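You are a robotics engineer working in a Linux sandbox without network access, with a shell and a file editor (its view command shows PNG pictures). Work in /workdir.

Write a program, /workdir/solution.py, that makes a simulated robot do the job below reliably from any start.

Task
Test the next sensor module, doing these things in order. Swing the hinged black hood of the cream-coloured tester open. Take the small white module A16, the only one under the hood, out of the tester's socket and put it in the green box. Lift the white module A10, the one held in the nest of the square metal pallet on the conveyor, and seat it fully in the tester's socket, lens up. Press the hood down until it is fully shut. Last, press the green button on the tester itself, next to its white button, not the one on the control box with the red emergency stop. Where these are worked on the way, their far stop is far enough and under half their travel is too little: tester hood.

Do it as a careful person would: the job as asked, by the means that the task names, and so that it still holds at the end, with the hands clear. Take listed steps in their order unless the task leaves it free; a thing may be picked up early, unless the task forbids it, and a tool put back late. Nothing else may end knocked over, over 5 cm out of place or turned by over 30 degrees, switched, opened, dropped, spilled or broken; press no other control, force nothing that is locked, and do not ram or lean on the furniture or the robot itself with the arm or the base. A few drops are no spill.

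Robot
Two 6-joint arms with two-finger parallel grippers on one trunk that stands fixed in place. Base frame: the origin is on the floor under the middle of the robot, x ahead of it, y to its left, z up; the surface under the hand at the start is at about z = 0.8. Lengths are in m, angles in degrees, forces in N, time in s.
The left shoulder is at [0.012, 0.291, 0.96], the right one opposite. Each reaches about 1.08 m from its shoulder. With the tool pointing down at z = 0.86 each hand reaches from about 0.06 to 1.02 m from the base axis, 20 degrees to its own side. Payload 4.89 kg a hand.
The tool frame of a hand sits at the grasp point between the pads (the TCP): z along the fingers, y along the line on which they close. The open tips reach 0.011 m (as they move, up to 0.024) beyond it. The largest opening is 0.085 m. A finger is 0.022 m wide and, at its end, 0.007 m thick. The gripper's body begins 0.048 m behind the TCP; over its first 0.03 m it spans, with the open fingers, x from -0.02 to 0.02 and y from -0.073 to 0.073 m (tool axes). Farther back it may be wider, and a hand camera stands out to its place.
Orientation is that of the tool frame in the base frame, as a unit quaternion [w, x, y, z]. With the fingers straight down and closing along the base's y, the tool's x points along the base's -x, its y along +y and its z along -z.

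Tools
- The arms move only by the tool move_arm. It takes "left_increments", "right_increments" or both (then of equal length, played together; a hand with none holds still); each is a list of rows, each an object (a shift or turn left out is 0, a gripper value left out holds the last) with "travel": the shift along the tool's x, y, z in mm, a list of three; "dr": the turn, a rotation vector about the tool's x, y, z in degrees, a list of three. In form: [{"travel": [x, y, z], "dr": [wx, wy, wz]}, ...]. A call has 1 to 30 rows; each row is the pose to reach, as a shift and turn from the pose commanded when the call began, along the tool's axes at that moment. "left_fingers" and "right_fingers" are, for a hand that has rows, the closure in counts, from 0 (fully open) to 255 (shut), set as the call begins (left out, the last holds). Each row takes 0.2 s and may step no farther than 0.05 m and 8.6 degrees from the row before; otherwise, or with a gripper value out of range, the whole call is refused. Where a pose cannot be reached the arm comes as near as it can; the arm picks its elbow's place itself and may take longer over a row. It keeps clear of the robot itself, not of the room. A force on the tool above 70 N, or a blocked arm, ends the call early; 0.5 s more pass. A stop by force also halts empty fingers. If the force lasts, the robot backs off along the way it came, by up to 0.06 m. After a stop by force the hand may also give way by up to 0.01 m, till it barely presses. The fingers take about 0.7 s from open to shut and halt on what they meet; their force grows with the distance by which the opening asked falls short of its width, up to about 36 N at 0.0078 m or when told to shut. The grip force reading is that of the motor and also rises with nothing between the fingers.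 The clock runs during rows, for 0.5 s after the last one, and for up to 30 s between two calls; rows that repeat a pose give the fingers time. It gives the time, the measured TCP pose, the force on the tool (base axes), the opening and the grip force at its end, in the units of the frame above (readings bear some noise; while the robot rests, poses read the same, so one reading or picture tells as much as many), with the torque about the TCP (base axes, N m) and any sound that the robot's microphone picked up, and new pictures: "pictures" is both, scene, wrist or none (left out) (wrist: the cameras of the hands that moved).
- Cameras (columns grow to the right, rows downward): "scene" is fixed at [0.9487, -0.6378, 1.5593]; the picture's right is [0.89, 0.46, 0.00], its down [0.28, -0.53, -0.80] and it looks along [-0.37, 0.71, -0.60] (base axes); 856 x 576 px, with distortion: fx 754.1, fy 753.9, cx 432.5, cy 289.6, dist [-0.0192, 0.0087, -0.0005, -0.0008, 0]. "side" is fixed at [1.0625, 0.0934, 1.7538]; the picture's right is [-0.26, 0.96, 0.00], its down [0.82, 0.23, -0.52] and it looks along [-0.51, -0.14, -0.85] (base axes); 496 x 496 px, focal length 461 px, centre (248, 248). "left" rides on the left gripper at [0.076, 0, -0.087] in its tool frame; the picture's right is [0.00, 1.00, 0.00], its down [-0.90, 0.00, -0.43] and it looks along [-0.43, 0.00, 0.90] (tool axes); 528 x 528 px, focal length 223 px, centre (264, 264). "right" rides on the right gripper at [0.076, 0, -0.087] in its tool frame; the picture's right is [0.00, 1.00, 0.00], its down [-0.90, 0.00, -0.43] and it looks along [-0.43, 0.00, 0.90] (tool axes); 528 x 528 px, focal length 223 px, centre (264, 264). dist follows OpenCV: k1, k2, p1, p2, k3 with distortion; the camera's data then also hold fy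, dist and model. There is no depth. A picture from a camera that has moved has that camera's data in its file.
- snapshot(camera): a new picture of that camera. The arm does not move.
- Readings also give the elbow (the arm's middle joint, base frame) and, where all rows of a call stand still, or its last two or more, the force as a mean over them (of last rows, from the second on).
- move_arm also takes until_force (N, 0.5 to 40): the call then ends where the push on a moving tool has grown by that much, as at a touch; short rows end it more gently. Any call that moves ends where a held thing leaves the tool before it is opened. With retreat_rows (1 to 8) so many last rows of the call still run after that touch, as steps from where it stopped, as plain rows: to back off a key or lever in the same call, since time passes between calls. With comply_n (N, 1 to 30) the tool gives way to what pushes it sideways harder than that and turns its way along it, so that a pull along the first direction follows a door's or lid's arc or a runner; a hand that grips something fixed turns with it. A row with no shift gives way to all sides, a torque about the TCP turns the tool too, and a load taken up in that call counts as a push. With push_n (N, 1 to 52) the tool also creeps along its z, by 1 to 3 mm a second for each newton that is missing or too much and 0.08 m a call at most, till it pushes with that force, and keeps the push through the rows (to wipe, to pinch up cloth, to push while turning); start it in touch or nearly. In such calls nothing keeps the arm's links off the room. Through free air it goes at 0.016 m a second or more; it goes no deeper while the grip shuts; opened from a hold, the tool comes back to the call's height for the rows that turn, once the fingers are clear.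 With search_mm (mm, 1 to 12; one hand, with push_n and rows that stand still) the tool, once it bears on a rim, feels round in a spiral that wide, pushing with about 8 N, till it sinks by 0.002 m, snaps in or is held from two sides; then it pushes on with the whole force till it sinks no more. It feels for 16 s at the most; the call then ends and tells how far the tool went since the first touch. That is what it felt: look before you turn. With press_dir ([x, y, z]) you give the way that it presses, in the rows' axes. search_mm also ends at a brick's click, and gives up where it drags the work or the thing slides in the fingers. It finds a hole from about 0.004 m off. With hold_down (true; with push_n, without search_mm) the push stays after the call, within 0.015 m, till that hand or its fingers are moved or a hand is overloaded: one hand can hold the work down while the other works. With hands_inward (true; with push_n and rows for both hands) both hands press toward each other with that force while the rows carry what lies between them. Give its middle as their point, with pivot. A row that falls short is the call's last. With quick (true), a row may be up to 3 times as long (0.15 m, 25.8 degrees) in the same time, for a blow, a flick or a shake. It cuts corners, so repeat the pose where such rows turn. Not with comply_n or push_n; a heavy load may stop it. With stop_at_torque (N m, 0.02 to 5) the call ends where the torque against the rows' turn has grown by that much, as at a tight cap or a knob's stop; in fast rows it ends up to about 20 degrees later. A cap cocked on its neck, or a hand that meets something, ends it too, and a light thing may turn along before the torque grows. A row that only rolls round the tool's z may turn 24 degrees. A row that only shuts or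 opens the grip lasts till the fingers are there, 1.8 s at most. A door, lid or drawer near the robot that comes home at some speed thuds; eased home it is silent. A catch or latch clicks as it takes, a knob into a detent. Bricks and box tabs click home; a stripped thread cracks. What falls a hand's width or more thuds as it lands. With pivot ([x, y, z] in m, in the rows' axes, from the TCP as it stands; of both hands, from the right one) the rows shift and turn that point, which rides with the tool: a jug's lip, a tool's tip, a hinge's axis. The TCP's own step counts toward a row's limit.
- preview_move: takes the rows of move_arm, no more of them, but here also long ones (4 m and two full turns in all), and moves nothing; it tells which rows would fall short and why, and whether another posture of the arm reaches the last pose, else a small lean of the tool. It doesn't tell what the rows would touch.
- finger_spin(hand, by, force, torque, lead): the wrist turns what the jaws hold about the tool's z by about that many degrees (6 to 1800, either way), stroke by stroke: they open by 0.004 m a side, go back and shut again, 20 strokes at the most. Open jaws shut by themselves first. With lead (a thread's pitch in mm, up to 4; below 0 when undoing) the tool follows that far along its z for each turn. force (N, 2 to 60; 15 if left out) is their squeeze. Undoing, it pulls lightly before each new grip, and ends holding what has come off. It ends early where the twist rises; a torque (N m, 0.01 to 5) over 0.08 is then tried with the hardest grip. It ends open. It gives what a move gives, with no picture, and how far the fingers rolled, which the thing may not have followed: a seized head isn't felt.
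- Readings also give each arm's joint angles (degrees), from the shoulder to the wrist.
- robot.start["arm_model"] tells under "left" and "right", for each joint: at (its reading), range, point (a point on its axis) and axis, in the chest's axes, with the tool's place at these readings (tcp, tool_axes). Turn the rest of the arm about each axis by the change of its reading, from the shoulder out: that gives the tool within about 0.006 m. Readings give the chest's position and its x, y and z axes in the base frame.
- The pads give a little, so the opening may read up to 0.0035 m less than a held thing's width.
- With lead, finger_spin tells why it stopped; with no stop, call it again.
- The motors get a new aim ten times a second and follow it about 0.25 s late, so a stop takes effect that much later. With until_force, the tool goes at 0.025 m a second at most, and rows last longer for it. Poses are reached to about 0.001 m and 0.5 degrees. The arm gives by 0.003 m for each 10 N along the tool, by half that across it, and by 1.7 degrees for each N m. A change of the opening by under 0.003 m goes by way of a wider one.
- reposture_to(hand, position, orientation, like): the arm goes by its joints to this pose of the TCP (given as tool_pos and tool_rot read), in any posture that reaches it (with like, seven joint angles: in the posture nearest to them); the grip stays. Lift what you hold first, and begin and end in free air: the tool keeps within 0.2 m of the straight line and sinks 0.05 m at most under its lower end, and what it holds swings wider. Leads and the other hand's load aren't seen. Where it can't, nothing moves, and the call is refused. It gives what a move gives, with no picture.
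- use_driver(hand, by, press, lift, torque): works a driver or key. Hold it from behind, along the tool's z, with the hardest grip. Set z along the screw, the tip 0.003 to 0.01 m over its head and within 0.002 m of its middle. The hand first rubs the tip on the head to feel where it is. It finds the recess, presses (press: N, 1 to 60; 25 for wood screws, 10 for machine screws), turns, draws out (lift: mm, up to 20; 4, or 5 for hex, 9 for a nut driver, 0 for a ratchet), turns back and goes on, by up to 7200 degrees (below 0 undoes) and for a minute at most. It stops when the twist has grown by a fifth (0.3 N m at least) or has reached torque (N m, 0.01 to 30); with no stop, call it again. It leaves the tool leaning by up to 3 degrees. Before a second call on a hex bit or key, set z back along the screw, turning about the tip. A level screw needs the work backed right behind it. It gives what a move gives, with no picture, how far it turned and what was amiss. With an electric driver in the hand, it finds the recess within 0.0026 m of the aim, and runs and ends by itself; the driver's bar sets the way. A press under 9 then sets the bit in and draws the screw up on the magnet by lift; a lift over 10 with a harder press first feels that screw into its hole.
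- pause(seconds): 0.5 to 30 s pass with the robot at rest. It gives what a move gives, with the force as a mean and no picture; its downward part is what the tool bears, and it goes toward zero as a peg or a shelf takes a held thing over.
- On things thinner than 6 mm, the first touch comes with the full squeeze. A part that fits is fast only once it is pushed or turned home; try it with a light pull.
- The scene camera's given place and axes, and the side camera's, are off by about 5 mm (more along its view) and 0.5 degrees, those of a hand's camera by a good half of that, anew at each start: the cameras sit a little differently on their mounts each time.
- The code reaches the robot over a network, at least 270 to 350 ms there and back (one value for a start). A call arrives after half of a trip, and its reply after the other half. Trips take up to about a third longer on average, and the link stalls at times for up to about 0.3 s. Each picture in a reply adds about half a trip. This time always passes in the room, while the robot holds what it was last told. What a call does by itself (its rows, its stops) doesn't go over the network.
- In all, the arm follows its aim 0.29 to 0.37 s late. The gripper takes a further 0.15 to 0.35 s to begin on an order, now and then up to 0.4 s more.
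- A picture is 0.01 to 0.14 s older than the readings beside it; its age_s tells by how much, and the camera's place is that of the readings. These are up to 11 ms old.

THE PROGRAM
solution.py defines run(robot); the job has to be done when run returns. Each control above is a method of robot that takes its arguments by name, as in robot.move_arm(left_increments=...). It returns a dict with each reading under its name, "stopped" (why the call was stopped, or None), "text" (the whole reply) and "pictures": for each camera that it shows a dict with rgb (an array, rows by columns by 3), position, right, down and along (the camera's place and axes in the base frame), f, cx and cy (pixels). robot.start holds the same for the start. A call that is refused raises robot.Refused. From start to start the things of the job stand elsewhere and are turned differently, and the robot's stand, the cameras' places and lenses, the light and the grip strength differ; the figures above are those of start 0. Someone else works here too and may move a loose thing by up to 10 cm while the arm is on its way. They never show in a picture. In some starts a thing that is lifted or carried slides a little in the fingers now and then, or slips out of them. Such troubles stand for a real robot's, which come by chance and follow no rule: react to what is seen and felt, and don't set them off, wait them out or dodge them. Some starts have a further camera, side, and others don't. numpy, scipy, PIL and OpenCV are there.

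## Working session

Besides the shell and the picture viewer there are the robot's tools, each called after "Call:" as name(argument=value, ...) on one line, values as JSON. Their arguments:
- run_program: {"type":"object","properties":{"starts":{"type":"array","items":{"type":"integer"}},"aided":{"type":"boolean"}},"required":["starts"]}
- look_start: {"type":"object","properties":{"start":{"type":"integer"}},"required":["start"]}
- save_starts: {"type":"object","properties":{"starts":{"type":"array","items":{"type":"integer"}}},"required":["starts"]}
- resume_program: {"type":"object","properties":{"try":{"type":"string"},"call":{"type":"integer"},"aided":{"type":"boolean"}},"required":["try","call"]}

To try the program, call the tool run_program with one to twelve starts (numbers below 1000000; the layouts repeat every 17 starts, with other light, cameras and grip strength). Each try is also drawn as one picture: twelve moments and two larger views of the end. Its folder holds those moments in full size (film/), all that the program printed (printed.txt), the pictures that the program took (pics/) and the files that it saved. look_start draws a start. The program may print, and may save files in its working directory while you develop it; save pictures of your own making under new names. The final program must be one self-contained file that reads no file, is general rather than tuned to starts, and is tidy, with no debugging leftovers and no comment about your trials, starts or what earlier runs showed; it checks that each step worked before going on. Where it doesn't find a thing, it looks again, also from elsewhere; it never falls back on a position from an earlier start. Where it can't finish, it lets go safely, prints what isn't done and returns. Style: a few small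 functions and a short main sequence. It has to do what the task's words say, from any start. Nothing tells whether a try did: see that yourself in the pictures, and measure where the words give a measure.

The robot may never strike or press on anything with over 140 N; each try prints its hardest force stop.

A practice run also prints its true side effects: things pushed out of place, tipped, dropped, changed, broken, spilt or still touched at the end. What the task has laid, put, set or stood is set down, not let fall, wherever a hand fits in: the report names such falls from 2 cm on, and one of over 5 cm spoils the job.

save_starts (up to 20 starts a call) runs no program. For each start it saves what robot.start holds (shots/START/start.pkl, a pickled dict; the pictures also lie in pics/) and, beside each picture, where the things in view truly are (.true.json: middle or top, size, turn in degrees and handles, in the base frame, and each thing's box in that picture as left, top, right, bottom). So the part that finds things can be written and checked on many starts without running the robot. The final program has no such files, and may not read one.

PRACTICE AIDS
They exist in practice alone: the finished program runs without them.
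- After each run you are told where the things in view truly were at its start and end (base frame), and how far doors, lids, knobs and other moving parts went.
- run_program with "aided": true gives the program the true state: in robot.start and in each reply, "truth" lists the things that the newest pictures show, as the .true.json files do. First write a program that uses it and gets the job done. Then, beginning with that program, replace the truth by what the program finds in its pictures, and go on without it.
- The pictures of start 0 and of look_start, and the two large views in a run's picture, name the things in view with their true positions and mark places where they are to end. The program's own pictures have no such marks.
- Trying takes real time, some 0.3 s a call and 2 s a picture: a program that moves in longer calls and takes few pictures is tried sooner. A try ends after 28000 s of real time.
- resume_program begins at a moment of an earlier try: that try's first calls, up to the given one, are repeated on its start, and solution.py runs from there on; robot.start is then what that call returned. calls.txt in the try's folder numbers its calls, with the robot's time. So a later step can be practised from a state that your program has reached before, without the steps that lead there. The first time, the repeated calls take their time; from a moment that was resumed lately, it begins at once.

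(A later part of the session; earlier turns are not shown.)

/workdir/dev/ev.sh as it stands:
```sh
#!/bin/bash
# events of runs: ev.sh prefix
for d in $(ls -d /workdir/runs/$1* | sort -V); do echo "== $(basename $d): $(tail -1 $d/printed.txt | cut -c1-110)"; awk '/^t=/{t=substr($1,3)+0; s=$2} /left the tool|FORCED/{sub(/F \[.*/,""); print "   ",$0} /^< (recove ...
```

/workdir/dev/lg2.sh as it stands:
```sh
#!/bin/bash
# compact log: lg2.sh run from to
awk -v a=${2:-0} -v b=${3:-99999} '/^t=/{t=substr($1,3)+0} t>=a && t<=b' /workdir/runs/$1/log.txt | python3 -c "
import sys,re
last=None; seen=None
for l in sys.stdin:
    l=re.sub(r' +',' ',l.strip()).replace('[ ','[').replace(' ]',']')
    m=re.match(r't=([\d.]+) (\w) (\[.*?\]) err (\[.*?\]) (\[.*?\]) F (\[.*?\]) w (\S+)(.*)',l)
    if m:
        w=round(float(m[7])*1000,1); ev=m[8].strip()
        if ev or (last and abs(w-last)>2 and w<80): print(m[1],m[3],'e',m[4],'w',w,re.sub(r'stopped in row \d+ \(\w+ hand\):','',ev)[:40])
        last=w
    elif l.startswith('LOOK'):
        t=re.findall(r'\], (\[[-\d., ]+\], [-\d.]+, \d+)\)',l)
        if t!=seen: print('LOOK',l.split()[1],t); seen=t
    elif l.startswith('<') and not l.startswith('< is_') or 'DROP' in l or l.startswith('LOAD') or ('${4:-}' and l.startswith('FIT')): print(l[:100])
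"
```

Call:
run_program(starts=[26,27,33,34,36,38,39,40], aided=true)

```text
start 26: the program ran to its end; ended at 438 s after 162 calls; force stops 0; side effects: none; picture: runs/018_start26/film.png
truly, at the start (base frame, m): tester hood middle [0.618, -0.055, 0.868], turned to -0.0 degrees (shut 0.0, open 105.0); green pass box middle [0.345, 0.027, 0.817], turned -68.0 degrees; sensor module middle [0.839, 0.318, 0.963], turned -90.0 degrees; tester socket top [0.622, -0.055, 0.844], turned -90.0 degrees; test button middle [0.492, -0.105, 0.843], slid to -0.0 (shut 0.0, open 0.003); emergency stop button middle [0.51, -0.322, 0.881], slid to 0.0 (shut 0.0, open 0.007); main switch middle [0.6, -0.322, 0.862], turned to 90.0 degrees (shut 0.0, open 90.0); sensor module middle [0.517, 0.181, 0.819], turned -89.0 degrees; nest switch middle [0.545, -0.2, 0.861], turned to 0.0 degrees (shut 0.0, open 90.0); feed button middle [0.494, -0.255, 0.855], slid to -0.0 (shut 0.0, open 0.003); sensor module middle [0.518, 0.127, 0.819], turned -89.0 degrees; return button middle [0.494, -0.202, 0.855], slid to -0.0 (shut 0.0, open 0.003); sensor module middle [0.571, 0.183, 0.819], turned -89.0 degrees; black module tray middle [0.545, 0.128, 0.807], turned -89.0 degrees; sensor module middle [0.519, 0.073, 0.819], turned -89.0 degrees; trim dial middle [0.5, -0.018, 0.849], turned to 0.0 degrees (shut -90.0, open 90.0)
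truly, at the end (base frame, m): tester hood middle [0.618, -0.055, 0.868], turned to -0.0 degrees (shut 0.0, open 105.0); sensor module middle [0.346, 0.027, 0.818], turned -91.0 degrees; green pass box middle [0.345, 0.027, 0.817], turned -68.0 degrees; sensor module middle [0.622, -0.056, 0.858], turned -90.0 degrees; tester socket top [0.622, -0.055, 0.844], turned -90.0 degrees; test button middle [0.492, -0.105, 0.843], slid to -0.0 (shut 0.0, open 0.003); emergency stop button middle [0.51, -0.322, 0.881], slid to 0.0 (shut 0.0, open 0.007); feed button middle [0.494, -0.255, 0.855], slid to -0.0 (shut 0.0, open 0.003); main switch middle [0.6, -0.322, 0.862], turned to 90.0 degrees (shut 0.0, open 90.0); return button middle [0.494, -0.202, 0.855], slid to -0.0 (shut 0.0, open 0.003); nest switch middle [0.545, -0.2, 0.861], turned to 0.0 degrees (shut 0.0, open 90.0); sensor module middle [0.517, 0.181, 0.819], turned -89.0 degrees; sensor module middle [0.518, 0.127, 0.819], turned -89.0 degrees; red reject box middle [0.534, -0.525, 0.817], turned -93.0 degrees; sensor module middle [0.571, 0.183, 0.819], turned -89.0 degrees; black module tray middle [0.545, 0.128, 0.807], turned -89.0 degrees
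truly, parts that move: tester hood turns from 0 (shut) to 105 (open) degrees: -0 at the start, -0 to 105 on the way, -0 at the end; test button slides from 0 (shut) to 3 (open) mm: -0 at the start, -0 to 2.4 on the way, -0 at the end; emergency stop button slides from 0 (shut) to 7 (open) mm: 0 at the start, 0 to 0 on the way, 0 at the end; main switch turns from 0 (shut) to 90 (open) degrees: 90 at the start, 90 to 90 on the way, 90 at the end; nest switch turns from 0 (shut) to 90 (open) degrees: 0 at the start, 0 to 0 on the way, 0 at the end; feed button slides from 0 (shut) to 3 (open) mm: -0 at the start, -0 to -0 on the way, -0 at the end; return button slides from 0 (shut) to 3 (open) mm: -0 at the start, -0 to -0 on the way, -0 at the end; trim dial turns from -90 (shut) to 90 (open) degrees: 0 at the start, 0 to 0 on the way, 0 at the end
The job is done.

start 27: the program ran to its end; ended at 967 s after 303 calls; force stops 0; side effects: none; picture: runs/018_start27/film.png
truly, at the start (base frame, m): tester hood middle [0.618, -0.055, 0.868], turned to -0.0 degrees (shut 0.0, open 105.0); green pass box middle [0.391, 0.062, 0.817], turned 150.0 degrees; sensor module middle [0.839, 0.318, 0.963], turned -90.0 degrees; tester socket top [0.622, -0.055, 0.844], turned -90.0 degrees; test button middle [0.492, -0.105, 0.843], slid to -0.0 (shut 0.0, open 0.003); emergency stop button middle [0.51, -0.322, 0.881], slid to 0.0 (shut 0.0, open 0.007); main switch middle [0.6, -0.322, 0.862], turned to 90.0 degrees (shut 0.0, open 90.0); nest switch middle [0.545, -0.2, 0.861], turned to 0.0 degrees (shut 0.0, open 90.0); feed button middle [0.494, -0.255, 0.855], slid to -0.0 (shut 0.0, open 0.003); return button middle [0.494, -0.202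, 0.855], slid to -0.0 (shut 0.0, open 0.003); sensor module middle [0.517, 0.181, 0.819], turned -89.0 degrees; sensor module middle [0.518, 0.127, 0.819], turned -89.0 degrees; trim dial middle [0.5, -0.018, 0.849], turned to 0.0 degrees (shut -90.0, open 90.0); sensor module middle [0.519, 0.073, 0.819], turned -89.0 degrees; store button middle [0.492, -0.072, 0.843], slid to -0.0 (shut 0.0, open 0.003); sensor module middle [0.571, 0.183, 0.819], turned -89.0 degrees
truly, at the end (base frame, m): tester hood middle [0.618, -0.055, 0.868], turned to -0.0 degrees (shut 0.0, open 105.0); sensor module middle [0.393, 0.061, 0.815], turned -90.0 degrees; green pass box middle [0.391, 0.062, 0.817], turned 150.0 degrees; sensor module middle [0.622, -0.054, 0.858], turned -90.0 degrees; tester socket top [0.622, -0.055, 0.844], turned -90.0 degrees; test button middle [0.492, -0.105, 0.843], slid to -0.0 (shut 0.0, open 0.003); emergency stop button middle [0.51, -0.322, 0.881], slid to 0.0 (shut 0.0, open 0.007); feed button middle [0.494, -0.255, 0.855], slid to -0.0 (shut 0.0, open 0.003); main switch middle [0.6, -0.322, 0.862], turned to 90.0 degrees (shut 0.0, open 90.0); return button middle [0.494, -0.202, 0.855], slid to -0.0 (shut 0.0, open 0.003); nest switch middle [0.545, -0.2, 0.861], turned to 0.0 degrees (shut 0.0, open 90.0); sensor module middle [0.517, 0.181, 0.819], turned -89.0 degrees; sensor module middle [0.518, 0.127, 0.819], turned -89.0 degrees; sensor module middle [0.571, 0.183, 0.819], turned -89.0 degrees; red reject box middle [0.534, -0.525, 0.817], turned -93.0 degrees; black module tray middle [0.545, 0.128, 0.807], turned -89.0 degrees
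truly, parts that move: tester hood turns from 0 (shut) to 105 (open) degrees: -0 at the start, -0 to 105 on the way, -0 at the end; test button slides from 0 (shut) to 3 (open) mm: -0 at the start, -0 to 2.4 on the way, -0 at the end; emergency stop button slides from 0 (shut) to 7 (open) mm: 0 at the start, 0 to 0 on the way, 0 at the end; main switch turns from 0 (shut) to 90 (open) degrees: 90 at the start, 90 to 90 on the way, 90 at the end; nest switch turns from 0 (shut) to 90 (open) degrees: 0 at the start, 0 to 0 on the way, 0 at the end; feed button slides from 0 (shut) to 3 (open) mm: -0 at the start, -0 to -0 on the way, -0 at the end; return button slides from 0 (shut) to 3 (open) mm: -0 at the start, -0 to -0 on the way, -0 at the end; trim dial turns from -90 (shut) to 90 (open) degrees: 0 at the start, 0 to 0 on the way, 0 at the end
The job is done.

start 33: the program ran to its end; ended at 932 s after 288 calls; force stops 0; side effects: none; picture: runs/018_start33/film.png
truly, at the start (base frame, m): tester hood middle [0.618, -0.055, 0.868], turned to -0.0 degrees (shut 0.0, open 105.0); green pass box middle [0.345, -0.067, 0.817], turned 67.0 degrees; sensor module middle [0.839, 0.318, 0.963], turned -90.0 degrees; tester socket top [0.622, -0.055, 0.844], turned -90.0 degrees; test button middle [0.492, -0.105, 0.843], slid to -0.0 (shut 0.0, open 0.003); emergency stop button middle [0.51, -0.322, 0.881], slid to 0.0 (shut 0.0, open 0.007); main switch middle [0.6, -0.322, 0.862], turned to 90.0 degrees (shut 0.0, open 90.0); feed button middle [0.494, -0.255, 0.855], slid to -0.0 (shut 0.0, open 0.003); nest switch middle [0.545, -0.2, 0.861], turned to 0.0 degrees (shut 0.0, open 90.0); return button middle [0.494, -0.202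, 0.855], slid to -0.0 (shut 0.0, open 0.003); sensor module middle [0.517, 0.181, 0.819], turned -89.0 degrees; sensor module middle [0.518, 0.127, 0.819], turned -89.0 degrees; store button middle [0.492, -0.072, 0.843], slid to -0.0 (shut 0.0, open 0.003); trim dial middle [0.5, -0.018, 0.849], turned to 0.0 degrees (shut -90.0, open 90.0); sensor module middle [0.519, 0.073, 0.819], turned -89.0 degrees; red reject box middle [0.534, -0.525, 0.817], turned -93.0 degrees
truly, at the end (base frame, m): tester hood middle [0.618, -0.055, 0.868], turned to -0.0 degrees (shut 0.0, open 105.0); sensor module middle [0.345, -0.069, 0.818], turned -91.0 degrees; green pass box middle [0.345, -0.067, 0.817], turned 67.0 degrees; sensor module middle [0.622, -0.055, 0.858], turned -90.0 degrees; tester socket top [0.622, -0.055, 0.844], turned -90.0 degrees; test button middle [0.492, -0.105, 0.843], slid to -0.0 (shut 0.0, open 0.003); emergency stop button middle [0.51, -0.322, 0.881], slid to 0.0 (shut 0.0, open 0.007); feed button middle [0.494, -0.255, 0.855], slid to -0.0 (shut 0.0, open 0.003); main switch middle [0.6, -0.322, 0.862], turned to 90.0 degrees (shut 0.0, open 90.0); return button middle [0.494, -0.202, 0.855], slid to -0.0 (shut 0.0, open 0.003); nest switch middle [0.545, -0.2, 0.861], turned to 0.0 degrees (shut 0.0, open 90.0); sensor module middle [0.517, 0.181, 0.819], turned -89.0 degrees; sensor module middle [0.518, 0.127, 0.819], turned -89.0 degrees; sensor module middle [0.571, 0.183, 0.819], turned -89.0 degrees; red reject box middle [0.534, -0.525, 0.817], turned -93.0 degrees; black module tray middle [0.545, 0.128, 0.807], turned -89.0 degrees
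truly, parts that move: tester hood turns from 0 (shut) to 105 (open) degrees: -0 at the start, -0 to 105 on the way, -0 at the end; test button slides from 0 (shut) to 3 (open) mm: -0 at the start, -0 to 2.4 on the way, -0 at the end; emergency stop button slides from 0 (shut) to 7 (open) mm: 0 at the start, 0 to 0 on the way, 0 at the end; main switch turns from 0 (shut) to 90 (open) degrees: 90 at the start, 90 to 90 on the way, 90 at the end; feed button slides from 0 (shut) to 3 (open) mm: -0 at the start, -0 to -0 on the way, -0 at the end; nest switch turns from 0 (shut) to 90 (open) degrees: 0 at the start, 0 to 0 on the way, 0 at the end; return button slides from 0 (shut) to 3 (open) mm: -0 at the start, -0 to -0 on the way, -0 at the end; store button slides from 0 (shut) to 3 (open) mm: -0 at the start, -0 to -0 on the way, -0 at the end
The job is done.

start 34: the program ran to its end; ended at 412 s after 88 calls; force stops 0; side effects: none; picture: runs/018_start34/film.png
truly, at the start (base frame, m): tester hood middle [0.668, -0.105, 0.868], turned to -0.0 degrees (shut 0.0, open 105.0); green pass box middle [0.39, -0.015, 0.817], turned -10.0 degrees; sensor module middle [0.889, 0.268, 0.963], turned -90.0 degrees; tester socket top [0.672, -0.105, 0.844], turned -90.0 degrees; test button middle [0.542, -0.155, 0.843], slid to -0.0 (shut 0.0, open 0.003); emergency stop button middle [0.56, -0.372, 0.881], slid to 0.0 (shut 0.0, open 0.007); feed button middle [0.544, -0.305, 0.855], slid to -0.0 (shut 0.0, open 0.003); return button middle [0.544, -0.252, 0.855], slid to -0.0 (shut 0.0, open 0.003); nest switch middle [0.595, -0.25, 0.861], turned to 0.0 degrees (shut 0.0, open 90.0); main switch middle [0.65, -0.372, 0.862],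 turned to 90.0 degrees (shut 0.0, open 90.0); sensor module middle [0.567, 0.131, 0.819], turned -88.0 degrees; sensor module middle [0.568, 0.077, 0.819], turned -88.0 degrees; store button middle [0.542, -0.122, 0.843], slid to -0.0 (shut 0.0, open 0.003); sensor module middle [0.569, 0.023, 0.819], turned -88.0 degrees; sensor module middle [0.621, 0.133, 0.819], turned -88.0 degrees; black module tray middle [0.595, 0.078, 0.807], turned -88.0 degrees
truly, at the end (base frame, m): tester hood middle [0.746, -0.105, 0.879], turned to 105.0 degrees (shut 0.0, open 105.0); sensor module middle [0.469, -0.122, 0.814], turned -69.0 degrees; green pass box middle [0.39, -0.015, 0.817], turned -10.0 degrees; sensor module middle [0.889, 0.268, 0.963], turned -90.0 degrees; tester socket top [0.672, -0.105, 0.844], turned -90.0 degrees; test button middle [0.542, -0.155, 0.843], slid to -0.0 (shut 0.0, open 0.003); trim dial middle [0.55, -0.068, 0.849], turned to 0.0 degrees (shut -90.0, open 90.0); store button middle [0.542, -0.122, 0.843], slid to -0.0 (shut 0.0, open 0.003); sensor module middle [0.569, 0.023, 0.819], turned -88.0 degrees; nest switch middle [0.595, -0.25, 0.861], turned to 0.0 degrees (shut 0.0, open 90.0); black module tray middle [0.595, 0.078, 0.807], turned -88.0 degrees; sensor module middle [0.568, 0.077, 0.819], turned -88.0 degrees; sensor module middle [0.621, 0.133, 0.819], turned -88.0 degrees; return button middle [0.544, -0.252, 0.855], slid to -0.0 (shut 0.0, open 0.003); sensor module middle [0.567, 0.131, 0.819], turned -88.0 degrees; feed button middle [0.544, -0.305, 0.855], slid to -0.0 (shut 0.0, open 0.003)
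truly, parts that move: tester hood turns from 0 (shut) to 105 (open) degrees: -0 at the start, -0 to 105 on the way, 105 at the end; test button slides from 0 (shut) to 3 (open) mm: -0 at the start, -0 to -0 on the way, -0 at the end; emergency stop button slides from 0 (shut) to 7 (open) mm: 0 at the start, 0 to 0 on the way, 0 at the end; feed button slides from 0 (shut) to 3 (open) mm: -0 at the start, -0 to -0 on the way, -0 at the end; return button slides from 0 (shut) to 3 (open) mm: -0 at the start, -0 to -0 on the way, -0 at the end; nest switch turns from 0 (shut) to 90 (open) degrees: 0 at the start, 0 to 0 on the way, 0 at the end; main switch turns from 0 (shut) to 90 (open) degrees: 90 at the start, 90 to 90 on the way, 90 at the end; store button slides from 0 (shut) to 3 (open) mm: -0 at the start, -0 to -0 on the way, -0 at the end
Stopped: the module is lost, or lies where the arm cannot get at it. Not done: put A16 in the green box, seat A10, shut the hood, press the green button.

start 36: the program ran to its end; ended at 940 s after 364 calls; force stops 0; side effects: none; picture: runs/018_start36/film.png
truly, at the start (base frame, m): tester hood middle [0.618, -0.055, 0.868], turned to -0.0 degrees (shut 0.0, open 105.0); green pass box middle [0.234, 0.016, 0.817], turned -20.0 degrees; sensor module middle [0.839, 0.318, 0.963], turned -90.0 degrees; tester socket top [0.622, -0.055, 0.844], turned -90.0 degrees; test button middle [0.492, -0.105, 0.843], slid to -0.0 (shut 0.0, open 0.003); emergency stop button middle [0.51, -0.322, 0.881], slid to 0.0 (shut 0.0, open 0.007); feed button middle [0.494, -0.255, 0.855], slid to -0.0 (shut 0.0, open 0.003); nest switch middle [0.545, -0.2, 0.861], turned to 0.0 degrees (shut 0.0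, open 90.0); return button middle [0.494, -0.202, 0.855], slid to -0.0 (shut 0.0, open 0.003); main switch middle [0.6, -0.322, 0.862], turned to 90.0 degrees (shut 0.0, open 90.0); sensor module middle [0.517, 0.181, 0.819], turned -88.0 degrees; sensor module middle [0.518, 0.127, 0.819], turned -88.0 degrees; store button middle [0.492, -0.072, 0.843], slid to -0.0 (shut 0.0, open 0.003); sensor module middle [0.571, 0.183, 0.819], turned -88.0 degrees; sensor module middle [0.519, 0.073, 0.819], turned -88.0 degrees; black module tray middle [0.545, 0.128, 0.807], turned -88.0 degrees
truly, at the end (base frame, m): tester hood middle [0.618, -0.055, 0.868], turned to -0.0 degrees (shut 0.0, open 105.0); sensor module middle [0.235, 0.016, 0.818], turned -90.0 degrees; green pass box middle [0.234, 0.016, 0.817], turned -20.0 degrees; sensor module middle [0.622, -0.054, 0.858], turned -90.0 degrees; tester socket top [0.622, -0.055, 0.844], turned -90.0 degrees; test button middle [0.492, -0.105, 0.843], slid to -0.0 (shut 0.0, open 0.003); emergency stop button middle [0.51, -0.322, 0.881], slid to 0.0 (shut 0.0, open 0.007); feed button middle [0.494, -0.255, 0.855], slid to -0.0 (shut 0.0, open 0.003); main switch middle [0.6, -0.322, 0.862], turned to 90.0 degrees (shut 0.0, open 90.0); return button middle [0.494, -0.202, 0.855], slid to -0.0 (shut 0.0, open 0.003); nest switch middle [0.545, -0.2, 0.861], turned to 0.0 degrees (shut 0.0, open 90.0); sensor module middle [0.517, 0.181, 0.819], turned -88.0 degrees; sensor module middle [0.518, 0.127, 0.819], turned -88.0 degrees; sensor module middle [0.571, 0.183, 0.819], turned -88.0 degrees; black module tray middle [0.545, 0.128, 0.807], turned -88.0 degrees; red reject box middle [0.534, -0.525, 0.817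], turned -93.0 degrees
truly, parts that move: tester hood turns from 0 (shut) to 105 (open) degrees: -0 at the start, -0 to 105 on the way, -0 at the end; test button slides from 0 (shut) to 3 (open) mm: -0 at the start, -0 to 2.4 on the way, -0 at the end; emergency stop button slides from 0 (shut) to 7 (open) mm: 0 at the start, 0 to 0 on the way, 0 at the end; feed button slides from 0 (shut) to 3 (open) mm: -0 at the start, -0 to -0 on the way, -0 at the end; nest switch turns from 0 (shut) to 90 (open) degrees: 0 at the start, 0 to 0 on the way, 0 at the end; return button slides from 0 (shut) to 3 (open) mm: -0 at the start, -0 to -0 on the way, -0 at the end; main switch turns from 0 (shut) to 90 (open) degrees: 90 at the start, 90 to 90 on the way, 90 at the end; store button slides from 0 (shut) to 3 (open) mm: -0 at the start, -0 to -0 on the way, -0 at the end
The job is done.

start 38: the program ran to its end; ended at 669 s after 217 calls; force stops 0; side effects: none; picture: runs/018_start38/film.png
truly, at the start (base frame, m): tester hood middle [0.668, -0.105, 0.868], turned to -0.0 degrees (shut 0.0, open 105.0); green pass box middle [0.294, -0.023, 0.817], turned -51.0 degrees; sensor module middle [0.889, 0.268, 0.963], turned -90.0 degrees; tester socket top [0.672, -0.105, 0.844], turned -90.0 degrees; test button middle [0.542, -0.155, 0.843], slid to -0.0 (shut 0.0, open 0.003); emergency stop button middle [0.56, -0.372, 0.881], slid to 0.0 (shut 0.0, open 0.007); nest switch middle [0.595, -0.25, 0.861], turned to 0.0 degrees (shut 0.0, open 90.0); feed button middle [0.544, -0.305, 0.855], slid to -0.0 (shut 0.0, open 0.003); return button middle [0.544, -0.252, 0.855], slid to -0.0 (shut 0.0, open 0.003); main switch middle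 [0.65, -0.372, 0.862], turned to 90.0 degrees (shut 0.0, open 90.0); store button middle [0.542, -0.122, 0.843], slid to -0.0 (shut 0.0, open 0.003); trim dial middle [0.55, -0.068, 0.849], turned to 0.0 degrees (shut -90.0, open 90.0); sensor module middle [0.567, 0.131, 0.819], turned -89.0 degrees; sensor module middle [0.568, 0.077, 0.819], turned -89.0 degrees; red reject box middle [0.584, -0.575, 0.817], turned -93.0 degrees; sensor module middle [0.569, 0.023, 0.819], turned -89.0 degrees
truly, at the end (base frame, m): tester hood middle [0.668, -0.105, 0.868], turned to -0.0 degrees (shut 0.0, open 105.0); sensor module middle [0.296, -0.023, 0.815], turned 0.0 degrees; green pass box middle [0.294, -0.023, 0.817], turned -51.0 degrees; sensor module middle [0.672, -0.105, 0.858], turned -90.0 degrees; tester socket top [0.672, -0.105, 0.844], turned -90.0 degrees; test button middle [0.542, -0.155, 0.843], slid to -0.0 (shut 0.0, open 0.003); emergency stop button middle [0.56, -0.372, 0.881], slid to 0.0 (shut 0.0, open 0.007); feed button middle [0.544, -0.305, 0.855], slid to -0.0 (shut 0.0, open 0.003); main switch middle [0.65, -0.372, 0.862], turned to 90.0 degrees (shut 0.0, open 90.0); return button middle [0.544, -0.252, 0.855], slid to -0.0 (shut 0.0, open 0.003); nest switch middle [0.595, -0.25, 0.861], turned to 0.0 degrees (shut 0.0, open 90.0); sensor module middle [0.567, 0.131, 0.819], turned -89.0 degrees; sensor module middle [0.568, 0.077, 0.819], turned -89.0 degrees; sensor module middle [0.621, 0.133, 0.819], turned -89.0 degrees; red reject box middle [0.584, -0.575, 0.817], turned -93.0 degrees; black module tray middle [0.595, 0.078, 0.807], turned -89.0 degrees
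truly, parts that move: tester hood turns from 0 (shut) to 105 (open) degrees: -0 at the start, -0 to 105 on the way, -0 at the end; test button slides from 0 (shut) to 3 (open) mm: -0 at the start, -0 to 2.3 on the way, -0 at the end; emergency stop button slides from 0 (shut) to 7 (open) mm: 0 at the start, 0 to 0 on the way, 0 at the end; nest switch turns from 0 (shut) to 90 (open) degrees: 0 at the start, 0 to 0 on the way, 0 at the end; feed button slides from 0 (shut) to 3 (open) mm: -0 at the start, -0 to -0 on the way, -0 at the end; return button slides from 0 (shut) to 3 (open) mm: -0 at the start, -0 to -0 on the way, -0 at the end; main switch turns from 0 (shut) to 90 (open) degrees: 90 at the start, 90 to 90 on the way, 90 at the end; store button slides from 0 (shut) to 3 (open) mm: -0 at the start, -0 to -0 on the way, -0 at the end
The job is done.

start 39: the program ran to its end; ended at 839 s after 303 calls; force stops 0; side effects: none; picture: runs/018_start39/film.png
truly, at the start (base frame, m): tester hood middle [0.668, -0.005, 0.868], turned to -0.0 degrees (shut 0.0, open 105.0); green pass box middle [0.326, -0.032, 0.817], turned 139.0 degrees; sensor module middle [0.889, 0.368, 0.963], turned -90.0 degrees; tester socket top [0.672, -0.005, 0.844], turned -90.0 degrees; test button middle [0.542, -0.055, 0.843], slid to -0.0 (shut 0.0, open 0.003); return button middle [0.544, -0.152, 0.855], slid to -0.0 (shut 0.0, open 0.003); nest switch middle [0.595, -0.15, 0.861], turned to 0.0 degrees (shut 0.0, open 90.0); emergency stop button middle [0.56, -0.272, 0.881], slid to 0.0 (shut 0.0, open 0.007); feed button middle [0.544, -0.205, 0.855], slid to -0.0 (shut 0.0, open 0.003); sensor module middle [0.567, 0.231, 0.819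], turned -88.0 degrees; sensor module middle [0.568, 0.177, 0.819], turned -88.0 degrees; main switch middle [0.65, -0.272, 0.862], turned to 90.0 degrees (shut 0.0, open 90.0); store button middle [0.542, -0.022, 0.843], slid to -0.0 (shut 0.0, open 0.003); sensor module middle [0.621, 0.233, 0.819], turned -88.0 degrees; sensor module middle [0.569, 0.123, 0.819], turned -88.0 degrees; black module tray middle [0.595, 0.178, 0.807], turned -88.0 degrees
truly, at the end (base frame, m): tester hood middle [0.668, -0.005, 0.868], turned to -0.0 degrees (shut 0.0, open 105.0); sensor module middle [0.325, -0.034, 0.821], turned -90.0 degrees; green pass box middle [0.326, -0.032, 0.817], turned 139.0 degrees; sensor module middle [0.671, -0.006, 0.858], turned -90.0 degrees; tester socket top [0.672, -0.005, 0.844], turned -90.0 degrees; test button middle [0.542, -0.055, 0.843], slid to -0.0 (shut 0.0, open 0.003); emergency stop button middle [0.56, -0.272, 0.881], slid to 0.0 (shut 0.0, open 0.007); feed button middle [0.544, -0.205, 0.855], slid to -0.0 (shut 0.0, open 0.003); main switch middle [0.65, -0.272, 0.862], turned to 90.0 degrees (shut 0.0, open 90.0); return button middle [0.544, -0.152, 0.855], slid to -0.0 (shut 0.0, open 0.003); nest switch middle [0.595, -0.15, 0.861], turned to 0.0 degrees (shut 0.0, open 90.0); sensor module middle [0.567, 0.231, 0.819], turned -88.0 degrees; sensor module middle [0.568, 0.177, 0.819], turned -88.0 degrees; sensor module middle [0.621, 0.233, 0.819], turned -88.0 degrees; red reject box middle [0.584, -0.475, 0.817], turned -93.0 degrees; black module tray middle [0.595, 0.178, 0.807], turned -88.0 degrees
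truly, parts that move: tester hood turns from 0 (shut) to 105 (open) degrees: -0 at the start, -0 to 105 on the way, -0 at the end; test button slides from 0 (shut) to 3 (open) mm: -0 at the start, -0 to 2.5 on the way, -0 at the end; return button slides from 0 (shut) to 3 (open) mm: -0 at the start, -0 to -0 on the way, -0 at the end; nest switch turns from 0 (shut) to 90 (open) degrees: 0 at the start, 0 to 0 on the way, 0 at the end; emergency stop button slides from 0 (shut) to 7 (open) mm: 0 at the start, 0 to 0 on the way, 0 at the end; feed button slides from 0 (shut) to 3 (open) mm: -0 at the start, -0 to -0 on the way, -0 at the end; main switch turns from 0 (shut) to 90 (open) degrees: 90 at the start, 90 to 90 on the way, 90 at the end; store button slides from 0 (shut) to 3 (open) mm: -0 at the start, -0 to -0 on the way, -0 at the end
The job is done.

start 40: the program ran to its end; ended at 699 s after 230 calls; force stops 0; side effects: none; picture: runs/018_start40/film.png
truly, at the start (base frame, m): tester hood middle [0.668, -0.105, 0.868], turned to -0.0 degrees (shut 0.0, open 105.0); green pass box middle [0.349, -0.093, 0.817], turned 64.0 degrees; sensor module middle [0.889, 0.268, 0.963], turned -90.0 degrees; tester socket top [0.672, -0.105, 0.844], turned -90.0 degrees; test button middle [0.542, -0.155, 0.843], slid to -0.0 (shut 0.0, open 0.003); emergency stop button middle [0.56, -0.372, 0.881], slid to 0.0 (shut 0.0, open 0.007); feed button middle [0.544, -0.305, 0.855], slid to -0.0 (shut 0.0, open 0.003); nest switch middle [0.595, -0.25, 0.861], turned to 0.0 degrees (shut 0.0, open 90.0); main switch middle [0.65, -0.372, 0.862], turned to 90.0 degrees (shut 0.0, open 90.0); return button middle [0.544, -0.252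, 0.855], slid to -0.0 (shut 0.0, open 0.003); sensor module middle [0.567, 0.131, 0.819], turned -89.0 degrees; sensor module middle [0.568, 0.077, 0.819], turned -89.0 degrees; trim dial middle [0.55, -0.068, 0.849], turned to 0.0 degrees (shut -90.0, open 90.0); store button middle [0.542, -0.122, 0.843], slid to -0.0 (shut 0.0, open 0.003); sensor module middle [0.569, 0.023, 0.819], turned -89.0 degrees; black module tray middle [0.595, 0.078, 0.807], turned -89.0 degrees
truly, at the end (base frame, m): tester hood middle [0.668, -0.105, 0.868], turned to -0.0 degrees (shut 0.0, open 105.0); sensor module middle [0.349, -0.094, 0.813], turned -90.0 degrees; green pass box middle [0.349, -0.093, 0.817], turned 64.0 degrees; sensor module middle [0.673, -0.105, 0.858], turned -90.0 degrees; tester socket top [0.672, -0.105, 0.844], turned -90.0 degrees; test button middle [0.542, -0.155, 0.843], slid to -0.0 (shut 0.0, open 0.003); emergency stop button middle [0.56, -0.372, 0.881], slid to 0.0 (shut 0.0, open 0.007); feed button middle [0.544, -0.305, 0.855], slid to -0.0 (shut 0.0, open 0.003); main switch middle [0.65, -0.372, 0.862], turned to 90.0 degrees (shut 0.0, open 90.0); return button middle [0.544, -0.252, 0.855], slid to -0.0 (shut 0.0, open 0.003); nest switch middle [0.595, -0.25, 0.861], turned to 0.0 degrees (shut 0.0, open 90.0); sensor module middle [0.567, 0.131, 0.819], turned -89.0 degrees; sensor module middle [0.568, 0.077, 0.819], turned -89.0 degrees; sensor module middle [0.621, 0.133, 0.819], turned -89.0 degrees; red reject box middle [0.584, -0.575, 0.817], turned -93.0 degrees; black module tray middle [0.595, 0.078, 0.807], turned -89.0 degrees
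truly, parts that move: tester hood turns from 0 (shut) to 105 (open) degrees: -0 at the start, -0 to 105 on the way, -0 at the end; test button slides from 0 (shut) to 3 (open) mm: -0 at the start, -0 to 2.3 on the way, -0 at the end; emergency stop button slides from 0 (shut) to 7 (open) mm: 0 at the start, 0 to 0 on the way, 0 at the end; feed button slides from 0 (shut) to 3 (open) mm: -0 at the start, -0 to -0 on the way, -0 at the end; nest switch turns from 0 (shut) to 90 (open) degrees: 0 at the start, 0 to 0 on the way, 0 at the end; main switch turns from 0 (shut) to 90 (open) degrees: 90 at the start, 90 to 90 on the way, 90 at the end; return button slides from 0 (shut) to 3 (open) mm: -0 at the start, -0 to -0 on the way, -0 at the end; trim dial turns from -90 (shut) to 90 (open) degrees: 0 at the start, 0 to 0 on the way, 0 at the end
The job is done.
```

```bash
cd /workdir/dev; ./ev.sh 018 22; ./lg2.sh 018_start34 60 420 1 | head -90
```

```text
== 018_start26: The job is done.
 FORCED DROP [0.73 0.428 1.014]
 193.8 l < recover [0.6361 0.5269 0.814 ] yaw -141.2 tilt 2.3 head -141 score 0.63
 FORCED DROP [0.431 0.465 0.886]
 232.6 l < set_straight raised Lost('forced')
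 254.4 l < recover [0.4306 0.466 0.8124] yaw -176.5 tilt 0.8 head -177 score 0.63
 299.8 l < set_straight [0.3419744 0.4646418 0.81250373]
== 018_start27: The job is done.
 t=81.4 r [ 0.4006 -0.0073 0.8757] err [-0.1 0.7 -0.7] [-0.2 0.2 -0. ] 
 107.4 r < recover [ 0.4433 -0.0061 0.8122] yaw 13.8 tilt 90.7 head 14 score 0.64
 FORCED DROP [0.798 0.337 1.014]
 320.5 l < recover [0.8131 0.3442 0.9668] yaw -7.5 tilt 64.1 head -178 score 0.54
 t=349.6 l [0.3446 0.4657 0.8895] err [274.8 1.6 35.3] [-0.1 0.3 -0.1] 
 349.6 l < set_straight raised Lost('the fingers have lost their hold')
 375.9 l < recover [0.7075 0.5606 0.8164] yaw -90.7 tilt 88.7 head -167 score 0.64
 394.5 l < close_on False
 447 l < set_straight [0.34363231 0.47427943 0.81699298]
 495.9 l < set_straight [0.33489823 0.46564182 0.82128444]
 t=534.4 l [0.3446 0.4657 0.879 ] err [-1. -0.2 0.5] [-0. -0.1 11.9] 
 592.8 l < inspect raised Lost('the module is not to be seen')
 667.2 l < inspect raised Lost('the module is not to be seen')
 718.1 l < recover [0.4139 0.4979 0.8134] yaw 34.0 tilt 2.1 head 34 score 0.58
 749.6 l < carry_to_tester False
 FORCED DROP [0.359 0.169 0.879]
 820.5 l < recover [0.3584 0.1627 0.8128] yaw -2.1 tilt 4.3 head -2 score 0.59
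== 018_start33: The job is done.
 FORCED DROP [ 0.526 -0.056 0.887]
 141.3 r < inspect raised Lost('the module is not to be seen')
 217.7 r < inspect raised Lost('the module is not to be seen')
 274.3 r < recover [ 0.5648 -0.0602 0.8524] yaw 9.8 tilt 1.4 head 10 score 0.57
 FORCED DROP [0.821 0.326 1.014]
 515.3 l < inspect raised Lost('the module is not to be seen')
 562.7 l < recover [0.8127 0.3336 0.9644] yaw -7.7 tilt 72.7 head -173 score 0.53
 614.7 l < set_straight [0.34440731 0.46363172 0.82062823]
 678.9 l < set_straight [0.32803019 0.46519375 0.82156319]
 t=731.0 l [0.3459 0.4656 0.879 ] err [-0.9 0.6 0.3] [ 0.2 -0.2 0.4] 
 751.3 l < recover [0.3448 0.4686 0.8132] yaw 22.8 tilt 2.8 head 23 score 0.60
 FORCED DROP [0.345 0.263 0.879]
 809.5 l < recover [0.3591 0.2554 0.813 ] yaw 11.3 tilt 1.2 head 11 score 0.61
== 018_start34: Stopped: the module is lost, or lies where the arm cannot get at it. Not done: put A16 in the green box, seat 
 FORCED DROP [ 0.478 -0.087 0.88 ]
 137.7 r < inspect raised Lost('the module is not to be seen')
 241.3 r < inspect raised Lost('the module is not to be seen')
 314.1 r < inspect raised Lost('the module is not to be seen')
 388.5 r < inspect raised Lost('the module is not to be seen')
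 388.5 r < recover raised Unfinished('the module is lost, or lies where the arm cannot get at it')
== 018_start36: The job is done.
 FORCED DROP [ 0.314 -0.002 0.876]
 142.5 r < recover [0.295 0.0054 0.8129] yaw -8.3 tilt 1.6 head -8 score 0.46
 FORCED DROP [0.762 0.41 1.014]
 314.7 l < recover [0.6079 0.4706 0.8108] yaw -13.7 tilt 89.2 head -14 score 0.67
 FORCED DROP [0.626 0.465 0.915]
 349 l < set_straight raised Lost('forced')
 375.9 l < recover [0.6589 0.4874 0.8115] yaw -115.3 tilt 89.8 head 65 score 0.65
 397.1 l < close_on False
 422.5 l < close_on False
 451.1 l < close_on False
 503.6 l < set_straight [0.34908829 0.46883193 0.81147843]
 551.3 l < set_straight [0.33398433 0.4672514 0.81676505]
 599.3 l < set_straight [0.3481178 0.46771109 0.81430682]
== 018_start38: The job is done.
 FORCED DROP [ 0.51 -0.105 0.887]
 96.4 r < recover [ 0.4179 -0.0809 0.8126] yaw 91.1 tilt 88.1 head 91 score 0.67
 133.5 r < close_on False
 181.5 r < inspect raised Lost('the module is not to be seen')
 181.5 r < pick raised Lost('the module is not to be seen')
 258.4 r < recover [ 0.486 -0.0851 0.8135] yaw 92.0 tilt 89.3 head 92 score 0.63
 287.7 r < close_on False
 317.9 r < close_on False
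 349.4 r < close_on False
 380.5 r < close_on False
 413.2 r < close_on False
 442.4 r < close_on False
== 018_start39: The job is done.
 FORCED DROP [ 0.531 -0.004 0.887]
 100.9 r < recover [ 0.4891 -0.0198 0.8185] yaw 115.5 tilt 89.7 head -74 score 0.67
 129.1 r < close_on False
 158.7 r < close_on False
 186.2 r < close_on False
 320.8 l < carry_to_tester False
 FORCED DROP [0.449 0.03 0.891]
 402.9 l < recover [0.4927 0.039 0.8086] yaw 57.3 tilt 135.1 head 155 score 0.68
 422.8 l < close_on False
 480.5 l < set_straight [0.39370286 0.50892281 0.80843487]
 532.8 l < set_straight [0.37655094 0.51631994 0.8202971 ]
 t=584.2 l [0.394 0.5159 0.879 ] err [-1. -0.3 0.9] [ 0.1 -0.1 11.2] 
 605.4 l < recover [0.3948 0.5151 0.8124] yaw 43.1 tilt 2.1 head 43 score 0.65
 FORCED DROP [0.394 0.437 0.879]
 663.2 l < recover [0.3978 0.4319 0.8126] yaw 3.0 tilt 2.6 head 3 score 0.65
 700 l < carry_to_tester False
== 018_start40: The job is done.
 FORCED DROP [ 0.607 -0.106 0.889]
 113.7 r < recover [ 0.6244 -0.1043 0.848 ] yaw 1.0 tilt 111.6 head -179 score 0.74
 FORCED DROP [0.592 0.414 0.901]
 325.3 l < inspect raised Lost('the module is not to be seen')
 426 l < recover [0.588 0.3891 0.8186] yaw -9.9 tilt 3.1 head -10 score 0.58
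 FORCED DROP [0.472 0.414 0.885]
 481.4 l < recover [0.4649 0.4094 0.8138] yaw 6.2 tilt 2.6 head 6 score 0.62
 512.4 l < carry_to_tester False
 575.1 l < recover [0.3753 0.1933 0.8138] yaw -4.0 tilt 3.4 head -4 score 0.61
63.7 [0.6722 -0.1045 0.8722] e [0. -0.1 0.2] w 34.3 
< close_on True
LOOK 7 ['[0.672, -0.105, 0.858], -91.0, 1']
LOAD [-1. 0. -0.] [-0.7 0. 15.4]
< pick None
FORCED DROP [0.478 -0.087 0.88]
71.0 [0.4529 -0.0731 0.8754] e [0.2 -0.3 0.3] w 60.1 
73.5 [0.4529 -0.0731 0.8754] e [0.2 -0.3 0.3] w 0.0 
LOOK 8 ['[0.494, -0.068, 0.814], -70.0, 0']
FIT ['MODULE'] [0.495 -0.0664 0.812] yaw 21.0 tilt 1 score 0.61 from [0.488 -0.058 0.812]
FIT ['MODULE'] [0.4972 -0.0721 0.812] yaw -93.2 tilt 25 score 0.25 from [0.508 -0.088 0.812]
FIT ['MODULE'] [0.5796 -0.1092 0.853] yaw 55.1 tilt 85 score 0.33 from [0.568 -0.124 0.853]
LOOK 9 ['[0.469, -0.122, 0.814], -69.0, 0']
FIT ['MODULE'] [0.4918 -0.058 0.812] yaw -9.2 tilt 101 score 0.23 from [0.495 -0.066 0.812]
FIT ['MODULE'] [0.5123 -0.0825 0.812] yaw 180.0 tilt 89 score 0.35 from [0.495 -0.066 0.812]
FIT ['MODULE'] [0.5004 -0.0689 0.812] yaw 3.8 tilt 106 score 0.30 from [0.495 -0.066 0.812]
FIT ['MODULE'] [0.5 -0.0772 0.812] yaw 7.8 tilt 108 score 0.30 from [0.495 -0.066 0.812]
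FIT ['MODULE'] [0.5007 -0.0748 0.812] yaw -2.1 tilt 108 score 0.31 from [0.495 -0.066 0.812]
FIT ['MODULE'] [0.5004 -0.0831 0.812] yaw -174.3 tilt 109 score 0.30 from [0.495 -0.066 0.812]
< inspect raised Lost('the module is not to be seen')
FIT ['MODULE'] [0.4773 -0.1166 0.812] yaw 16.0 tilt 96 score 0.30 from [0.483 -0.113 0.812]
FIT ['MODULE'] [0.6681 -0.1086 0.853] yaw 174.6 tilt 157 score 0.46 from [0.668 -0.109 0.853]
FIT ['MODULE'] [0.588 -0.1098 0.853] yaw -93.0 tilt 140 score 0.31 from [0.583 -0.129 0.853]
FIT ['MODULE'] [0.4823 -0.1339 0.812] yaw -137.1 tilt 134 score 0.23 from [0.477 -0.148 0.812]
FIT ['MODULE'] [0.5359 -0.0945 0.853] yaw 180.0 tilt 93 score 0.35 from [0.518 -0.108 0.853]
FIT ['MODULE'] [0.6939 -0.0499 0.853] yaw 88.7 tilt 108 score 0.41 from [0.693 -0.064 0.853]
FIT ['MODULE'] [0.4957 -0.0953 0.812] yaw -29.5 tilt 97 score 0.16 from [0.493 -0.078 0.812]
FIT ['MODULE'] [0.6669 -0.1091 0.857] yaw 174.6 tilt 155 score 0.45 from [0.672 -0.104 0.857]
LOOK 16 []
LOOK 17 ['[0.469, -0.122, 0.814], -69.0, 0']
FIT ['MODULE'] [0.6846 -0.0964 0.853] yaw 0.1 tilt 112 score 0.41 from [0.668 -0.109 0.853]
FIT ['MODULE'] [0.6818 -0.1139 0.853] yaw -98.5 tilt 93 score 0.34 from [0.668 -0.109 0.853]
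FIT ['MODULE'] [0.6726 -0.102 0.853] yaw 177.1 tilt 122 score 0.41 from [0.668 -0.109 0.853]
FIT ['MODULE'] [0.6711 -0.1103 0.853] yaw 2.4 tilt 155 score 0.28 from [0.668 -0.109 0.853]
FIT ['MODULE'] [0.6722 -0.1067 0.853] yaw 176.3 tilt 127 score 0.46 from [0.668 -0.109 0.853]
FIT ['MODULE'] [0.6684 -0.1035 0.853] yaw 172.3 tilt 138 score 0.33 from [0.668 -0.109 0.853]
< inspect raised Lost('the module is not to be seen')
LOOK 22 []
LOOK 23 ['[0.469, -0.122, 0.814], -69.0, 0']
FIT ['MODULE'] [0.6809 -0.103 0.857] yaw -177.1 tilt 106 score 0.41 from [0.667 -0.109 0.857]
FIT ['MODULE'] [0.6779 -0.1031 0.857] yaw -166.1 tilt 116 score 0.38 from [0.667 -0.109 0.857]
FIT ['MODULE'] [0.6728 -0.1041 0.857] yaw -178.5 tilt 119 score 0.40 from [0.667 -0.109 0.857]
FIT ['MODULE'] [0.6712 -0.115 0.857] yaw 0.9 tilt 166 score 0.33 from [0.667 -0.109 0.857]
FIT ['MODULE'] [0.6708 -0.1052 0.857] yaw 178.9 tilt 126 score 0.44 from [0.667 -0.109 0.857]
FIT ['MODULE'] [0.6715 -0.1042 0.857] yaw -13.9 tilt 106 score 0.38 from [0.667 -0.109 0.857]
< inspect raised Lost('the module is not to be seen')
LOOK 28 []
LOOK 29 ['[0.469, -0.122, 0.814], -69.0, 0']
FIT ['MODULE'] [0.6826 -0.1129 0.857] yaw -0.3 tilt 108 score 0.40 from [0.672 -0.104 0.857]
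FIT ['MODULE'] [0.679 -0.1042 0.857] yaw -158.9 tilt 122 score 0.41 from [0.672 -0.104 0.857]
FIT ['MODULE'] [0.6716 -0.1038 0.857] yaw 175.1 tilt 123 score 0.39 from [0.672 -0.104 0.857]
FIT ['MODULE'] [0.6748 -0.1046 0.857] yaw 30.4 tilt 105 score 0.36 from [0.672 -0.104 0.857]
LOOK 33 ['[0.469, -0.122, 0.814], -69.0, 0', '[0.889, 0.268, 0.963], -90.0, 0']
FIT ['MODULE'] [0.6719 -0.1056 0.857] yaw -179.8 tilt 122 score 0.45 from [0.672 -0.104 0.857]
FIT ['MODULE'] [0.6722 -0.0942 0.857] yaw 1.2 tilt 166 score 0.33 from [0.672 -0.104 0.857]
< inspect raised Lost('the module is not to be seen')
< recover raised Unfinished('the module is lost, or lies where the arm cannot get at it')
```

```bash
cd /workdir/dev; ./lg2.sh 018_start38 90 520 | cut -c1-120 | head -70; echo; ./lg2.sh 018_start33 70 275 1 | cut -c1-120| head -50
```

```text
LOOK 9 ['[0.418, -0.08, 0.811], 2.0, 90']
< inspect [0.4179 -0.0809 0.8126] yaw 91.1 tilt 88.1 head 91 score 0.67
< recover [0.4179 -0.0809 0.8126] yaw 91.1 tilt 88.1 head 91 score 0.67
122.0 [0.4179 -0.0809 0.8579] e [-0.2 -0.6 0.4] w 46.9 
128.9 [0.4176 -0.0808 0.8275] e [0. 0. 0.1] w 0.3 
131.3 [0.4176 -0.0808 0.8275] e [0. 0. 0.1] w 45.9 
< close_on False
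LOOK 12 ['[0.487, -0.085, 0.811], 2.0, 90']
< inspect raised Lost('the module is not to be seen')
< pick raised Lost('the module is not to be seen')
< inspect [0.486 -0.0851 0.8135] yaw 92.0 tilt 89.3 head 92 score 0.63
< recover [0.486 -0.0851 0.8135] yaw 92.0 tilt 89.3 head 92 score 0.63
283.9 [0.486 -0.0851 0.859] e [0.1 0.1 2.4] w 46.0  TOUCH
< close_on False
< inspect [0.486 -0.0851 0.8134] yaw 91.3 tilt 88.7 head 91 score 0.63
312.7 [0.4862 -0.0921 0.8589] e [0.3 -0. 0.4] w 41.8 
314.1 [0.4862 -0.0921 0.8289] e [0.3 0.4 27.7] w 41.8  TOUCH
< close_on False
< inspect [0.4859 -0.0851 0.813] yaw 91.2 tilt 88.9 head 91 score 0.63
342.6 [0.4857 -0.0781 0.8584] e [-0.5 -0.3 0.7] w 43.2 
345.6 [0.4857 -0.0781 0.8284] e [0.7 -0.1 28.2] w 42.6  TOUCH
< close_on False
< inspect [0.4862 -0.0852 0.8125] yaw 91.2 tilt 87.9 head 91 score 0.63
373.7 [0.4862 -0.0852 0.858] e [-0.8 0.3 -0.4] w 45.9 
376.7 [0.4862 -0.0852 0.828] e [-0.2 -0.1 27.6] w 46.7  TOUCH
< close_on False
< inspect [0.4863 -0.0854 0.8132] yaw 91.1 tilt 88.5 head 91 score 0.64
404.9 [0.4861 -0.0784 0.8585] e [0.8 -0. -0.3] w 42.1 
409.4 [0.4861 -0.0784 0.8285] e [0.7 -0.1 28.] w 42.6  TOUCH
< close_on False
< inspect [0.486 -0.0851 0.8134] yaw 91.4 tilt 87.9 head 91 score 0.64
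437.2 [0.4862 -0.0921 0.8587] e [-0.5 -0.4 -0.1] w 43.0 
438.6 [0.4862 -0.0921 0.8287] e [-0.5 -0.3 27.6] w 43.0  TOUCH
< close_on False
< inspect [0.4861 -0.0852 0.8133] yaw 91.3 tilt 88.6 head 91 score 0.65
464.2 [0.4861 -0.0853 0.8589] e [0.2 -0.6 -0.4] w 38.3 
469.1 [0.4863 -0.085 0.829] e [0. 0. 0.2] w 27.1 
< close_on True
LOAD [-1. -0. -0.] [1.6 -0. 15.9]
< pick None
LOOK 36 ['[0.296, -0.022, 0.856], 0.0, 90']
482.4 [0.295 -0.0231 0.81] e [-0. 0.8 23.2] w 27.1  TOUCH
484.6 [0.295 -0.0223 0.8332] e [0.1 -0.9 -0.1] w 36.7 
< put_down [0.29342606 -0.02235799 0.8172623]
LOOK 37 ['[0.296, -0.023, 0.815], 0.0, 90']
< inspect [0.2952 -0.0238 0.8168] yaw 89.4 tilt 88.0 head 89 score 0.60

< pick None
FORCED DROP [0.526 -0.056 0.887]
76.2 [0.4391 -0.045 0.8824] e [0.8 1.4 0.3] w 59.9 
78.8 [0.4391 -0.045 0.8824] e [0.9 1.4 0.2] w 0.0 
LOOK 8 ['[0.506, -0.053, 0.857], -68.0, 16']
FIT ['MODULE'] [0.5092 -0.0552 0.853] yaw 21.9 tilt 18 score 0.51 from [0.498 -0.04 0.853]
FIT ['MODULE'] [0.5091 -0.0552 0.853] yaw 21.6 tilt 18 score 0.51 from [0.517 -0.071 0.853]
FIT ['MODULE'] [0.527 -0.0529 0.853] yaw 6.9 tilt 127 score 0.27 from [0.533 -0.036 0.853]
LOOK 9 ['[0.564, -0.06, 0.854], -80.0, 0']
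FIT ['MODULE'] [0.4952 -0.0687 0.853] yaw 3.7 tilt 105 score 0.34 from [0.509 -0.055 0.853]
FIT ['MODULE'] [0.4947 -0.0613 0.853] yaw 93.6 tilt 134 score 0.33 from [0.509 -0.055 0.853]
FIT ['MODULE'] [0.502 -0.037 0.853] yaw 167.4 tilt 146 score 0.38 from [0.509 -0.055 0.853]
FIT ['MODULE'] [0.5078 -0.0331 0.853] yaw 46.4 tilt 135 score 0.38 from [0.509 -0.055 0.853]
FIT ['MODULE'] [0.5005 -0.0561 0.853] yaw 6.7 tilt 94 score 0.38 from [0.509 -0.055 0.853]
FIT ['MODULE'] [0.4992 -0.0564 0.853] yaw 15.4 tilt 96 score 0.37 from [0.509 -0.055 0.853]
< inspect raised Lost('the module is not to be seen')
FIT ['MODULE'] [0.4979 -0.0662 0.853] yaw 3.4 tilt 122 score 0.35 from [0.509 -0.055 0.853]
FIT ['MODULE'] [0.4948 -0.0614 0.853] yaw 95.6 tilt 134 score 0.34 from [0.509 -0.055 0.853]
FIT ['MODULE'] [0.5062 -0.0762 0.853] yaw 3.0 tilt 111 score 0.39 from [0.509 -0.055 0.853]
FIT ['MODULE'] [0.5076 -0.0335 0.853] yaw 48.6 tilt 136 score 0.37 from [0.509 -0.055 0.853]
FIT ['MODULE'] [0.501 -0.0558 0.853] yaw -166.6 tilt 95 score 0.37 from [0.509 -0.055 0.853]
FIT ['MODULE'] [0.5 -0.056 0.853] yaw 17.2 tilt 99 score 0.37 from [0.509 -0.055 0.853]
< inspect raised Lost('the module is not to be seen')
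FIT ['MODULE'] [0.5643 -0.0604 0.853] yaw 10.6 tilt 3 score 0.64 from [0.567 -0.061 0.853]
FIT ['MODULE'] [0.6172 -0.0618 0.853] yaw 173.3 tilt 151 score 0.44 from [0.617 -0.061 0.853]
FIT ['MODULE'] [0.5258 -0.0949 0.853] yaw -71.6 tilt 90 score 0.27 from [0.527 -0.081 0.853]
FIT ['MODULE'] [0.5857 -0.0449 0.853] yaw 4.8 tilt 102 score 0.37 from [0.578 -0.026 0.853]
FIT ['MODULE'] [6.432e-01 -6.000e-04 8.530e-01] yaw 86.5 tilt 113 score 0.38 from [0.643 -0.016 0.85
FIT ['MODULE'] [0.621 -0.062 0.857] yaw -12.9 tilt 141 score 0.43 from [0.622 -0.056 0.857]
FIT ['MODULE'] [0.5645 -0.0604 0.853] yaw 10.2 tilt 1 score 0.61 from [0.564 -0.06 0.853]
FIT ['MODULE'] [0.5646 -0.0603 0.853] yaw 11.0 tilt 0 score 0.59 from [0.564 -0.06 0.853]
< inspect [0.5648 -0.0602 0.8524] yaw 9.8 tilt 1.4 head 10 score 0.57
< recover [0.5648 -0.0602 0.8524] yaw 9.8 tilt 1.4 head 10 score 0.57
```

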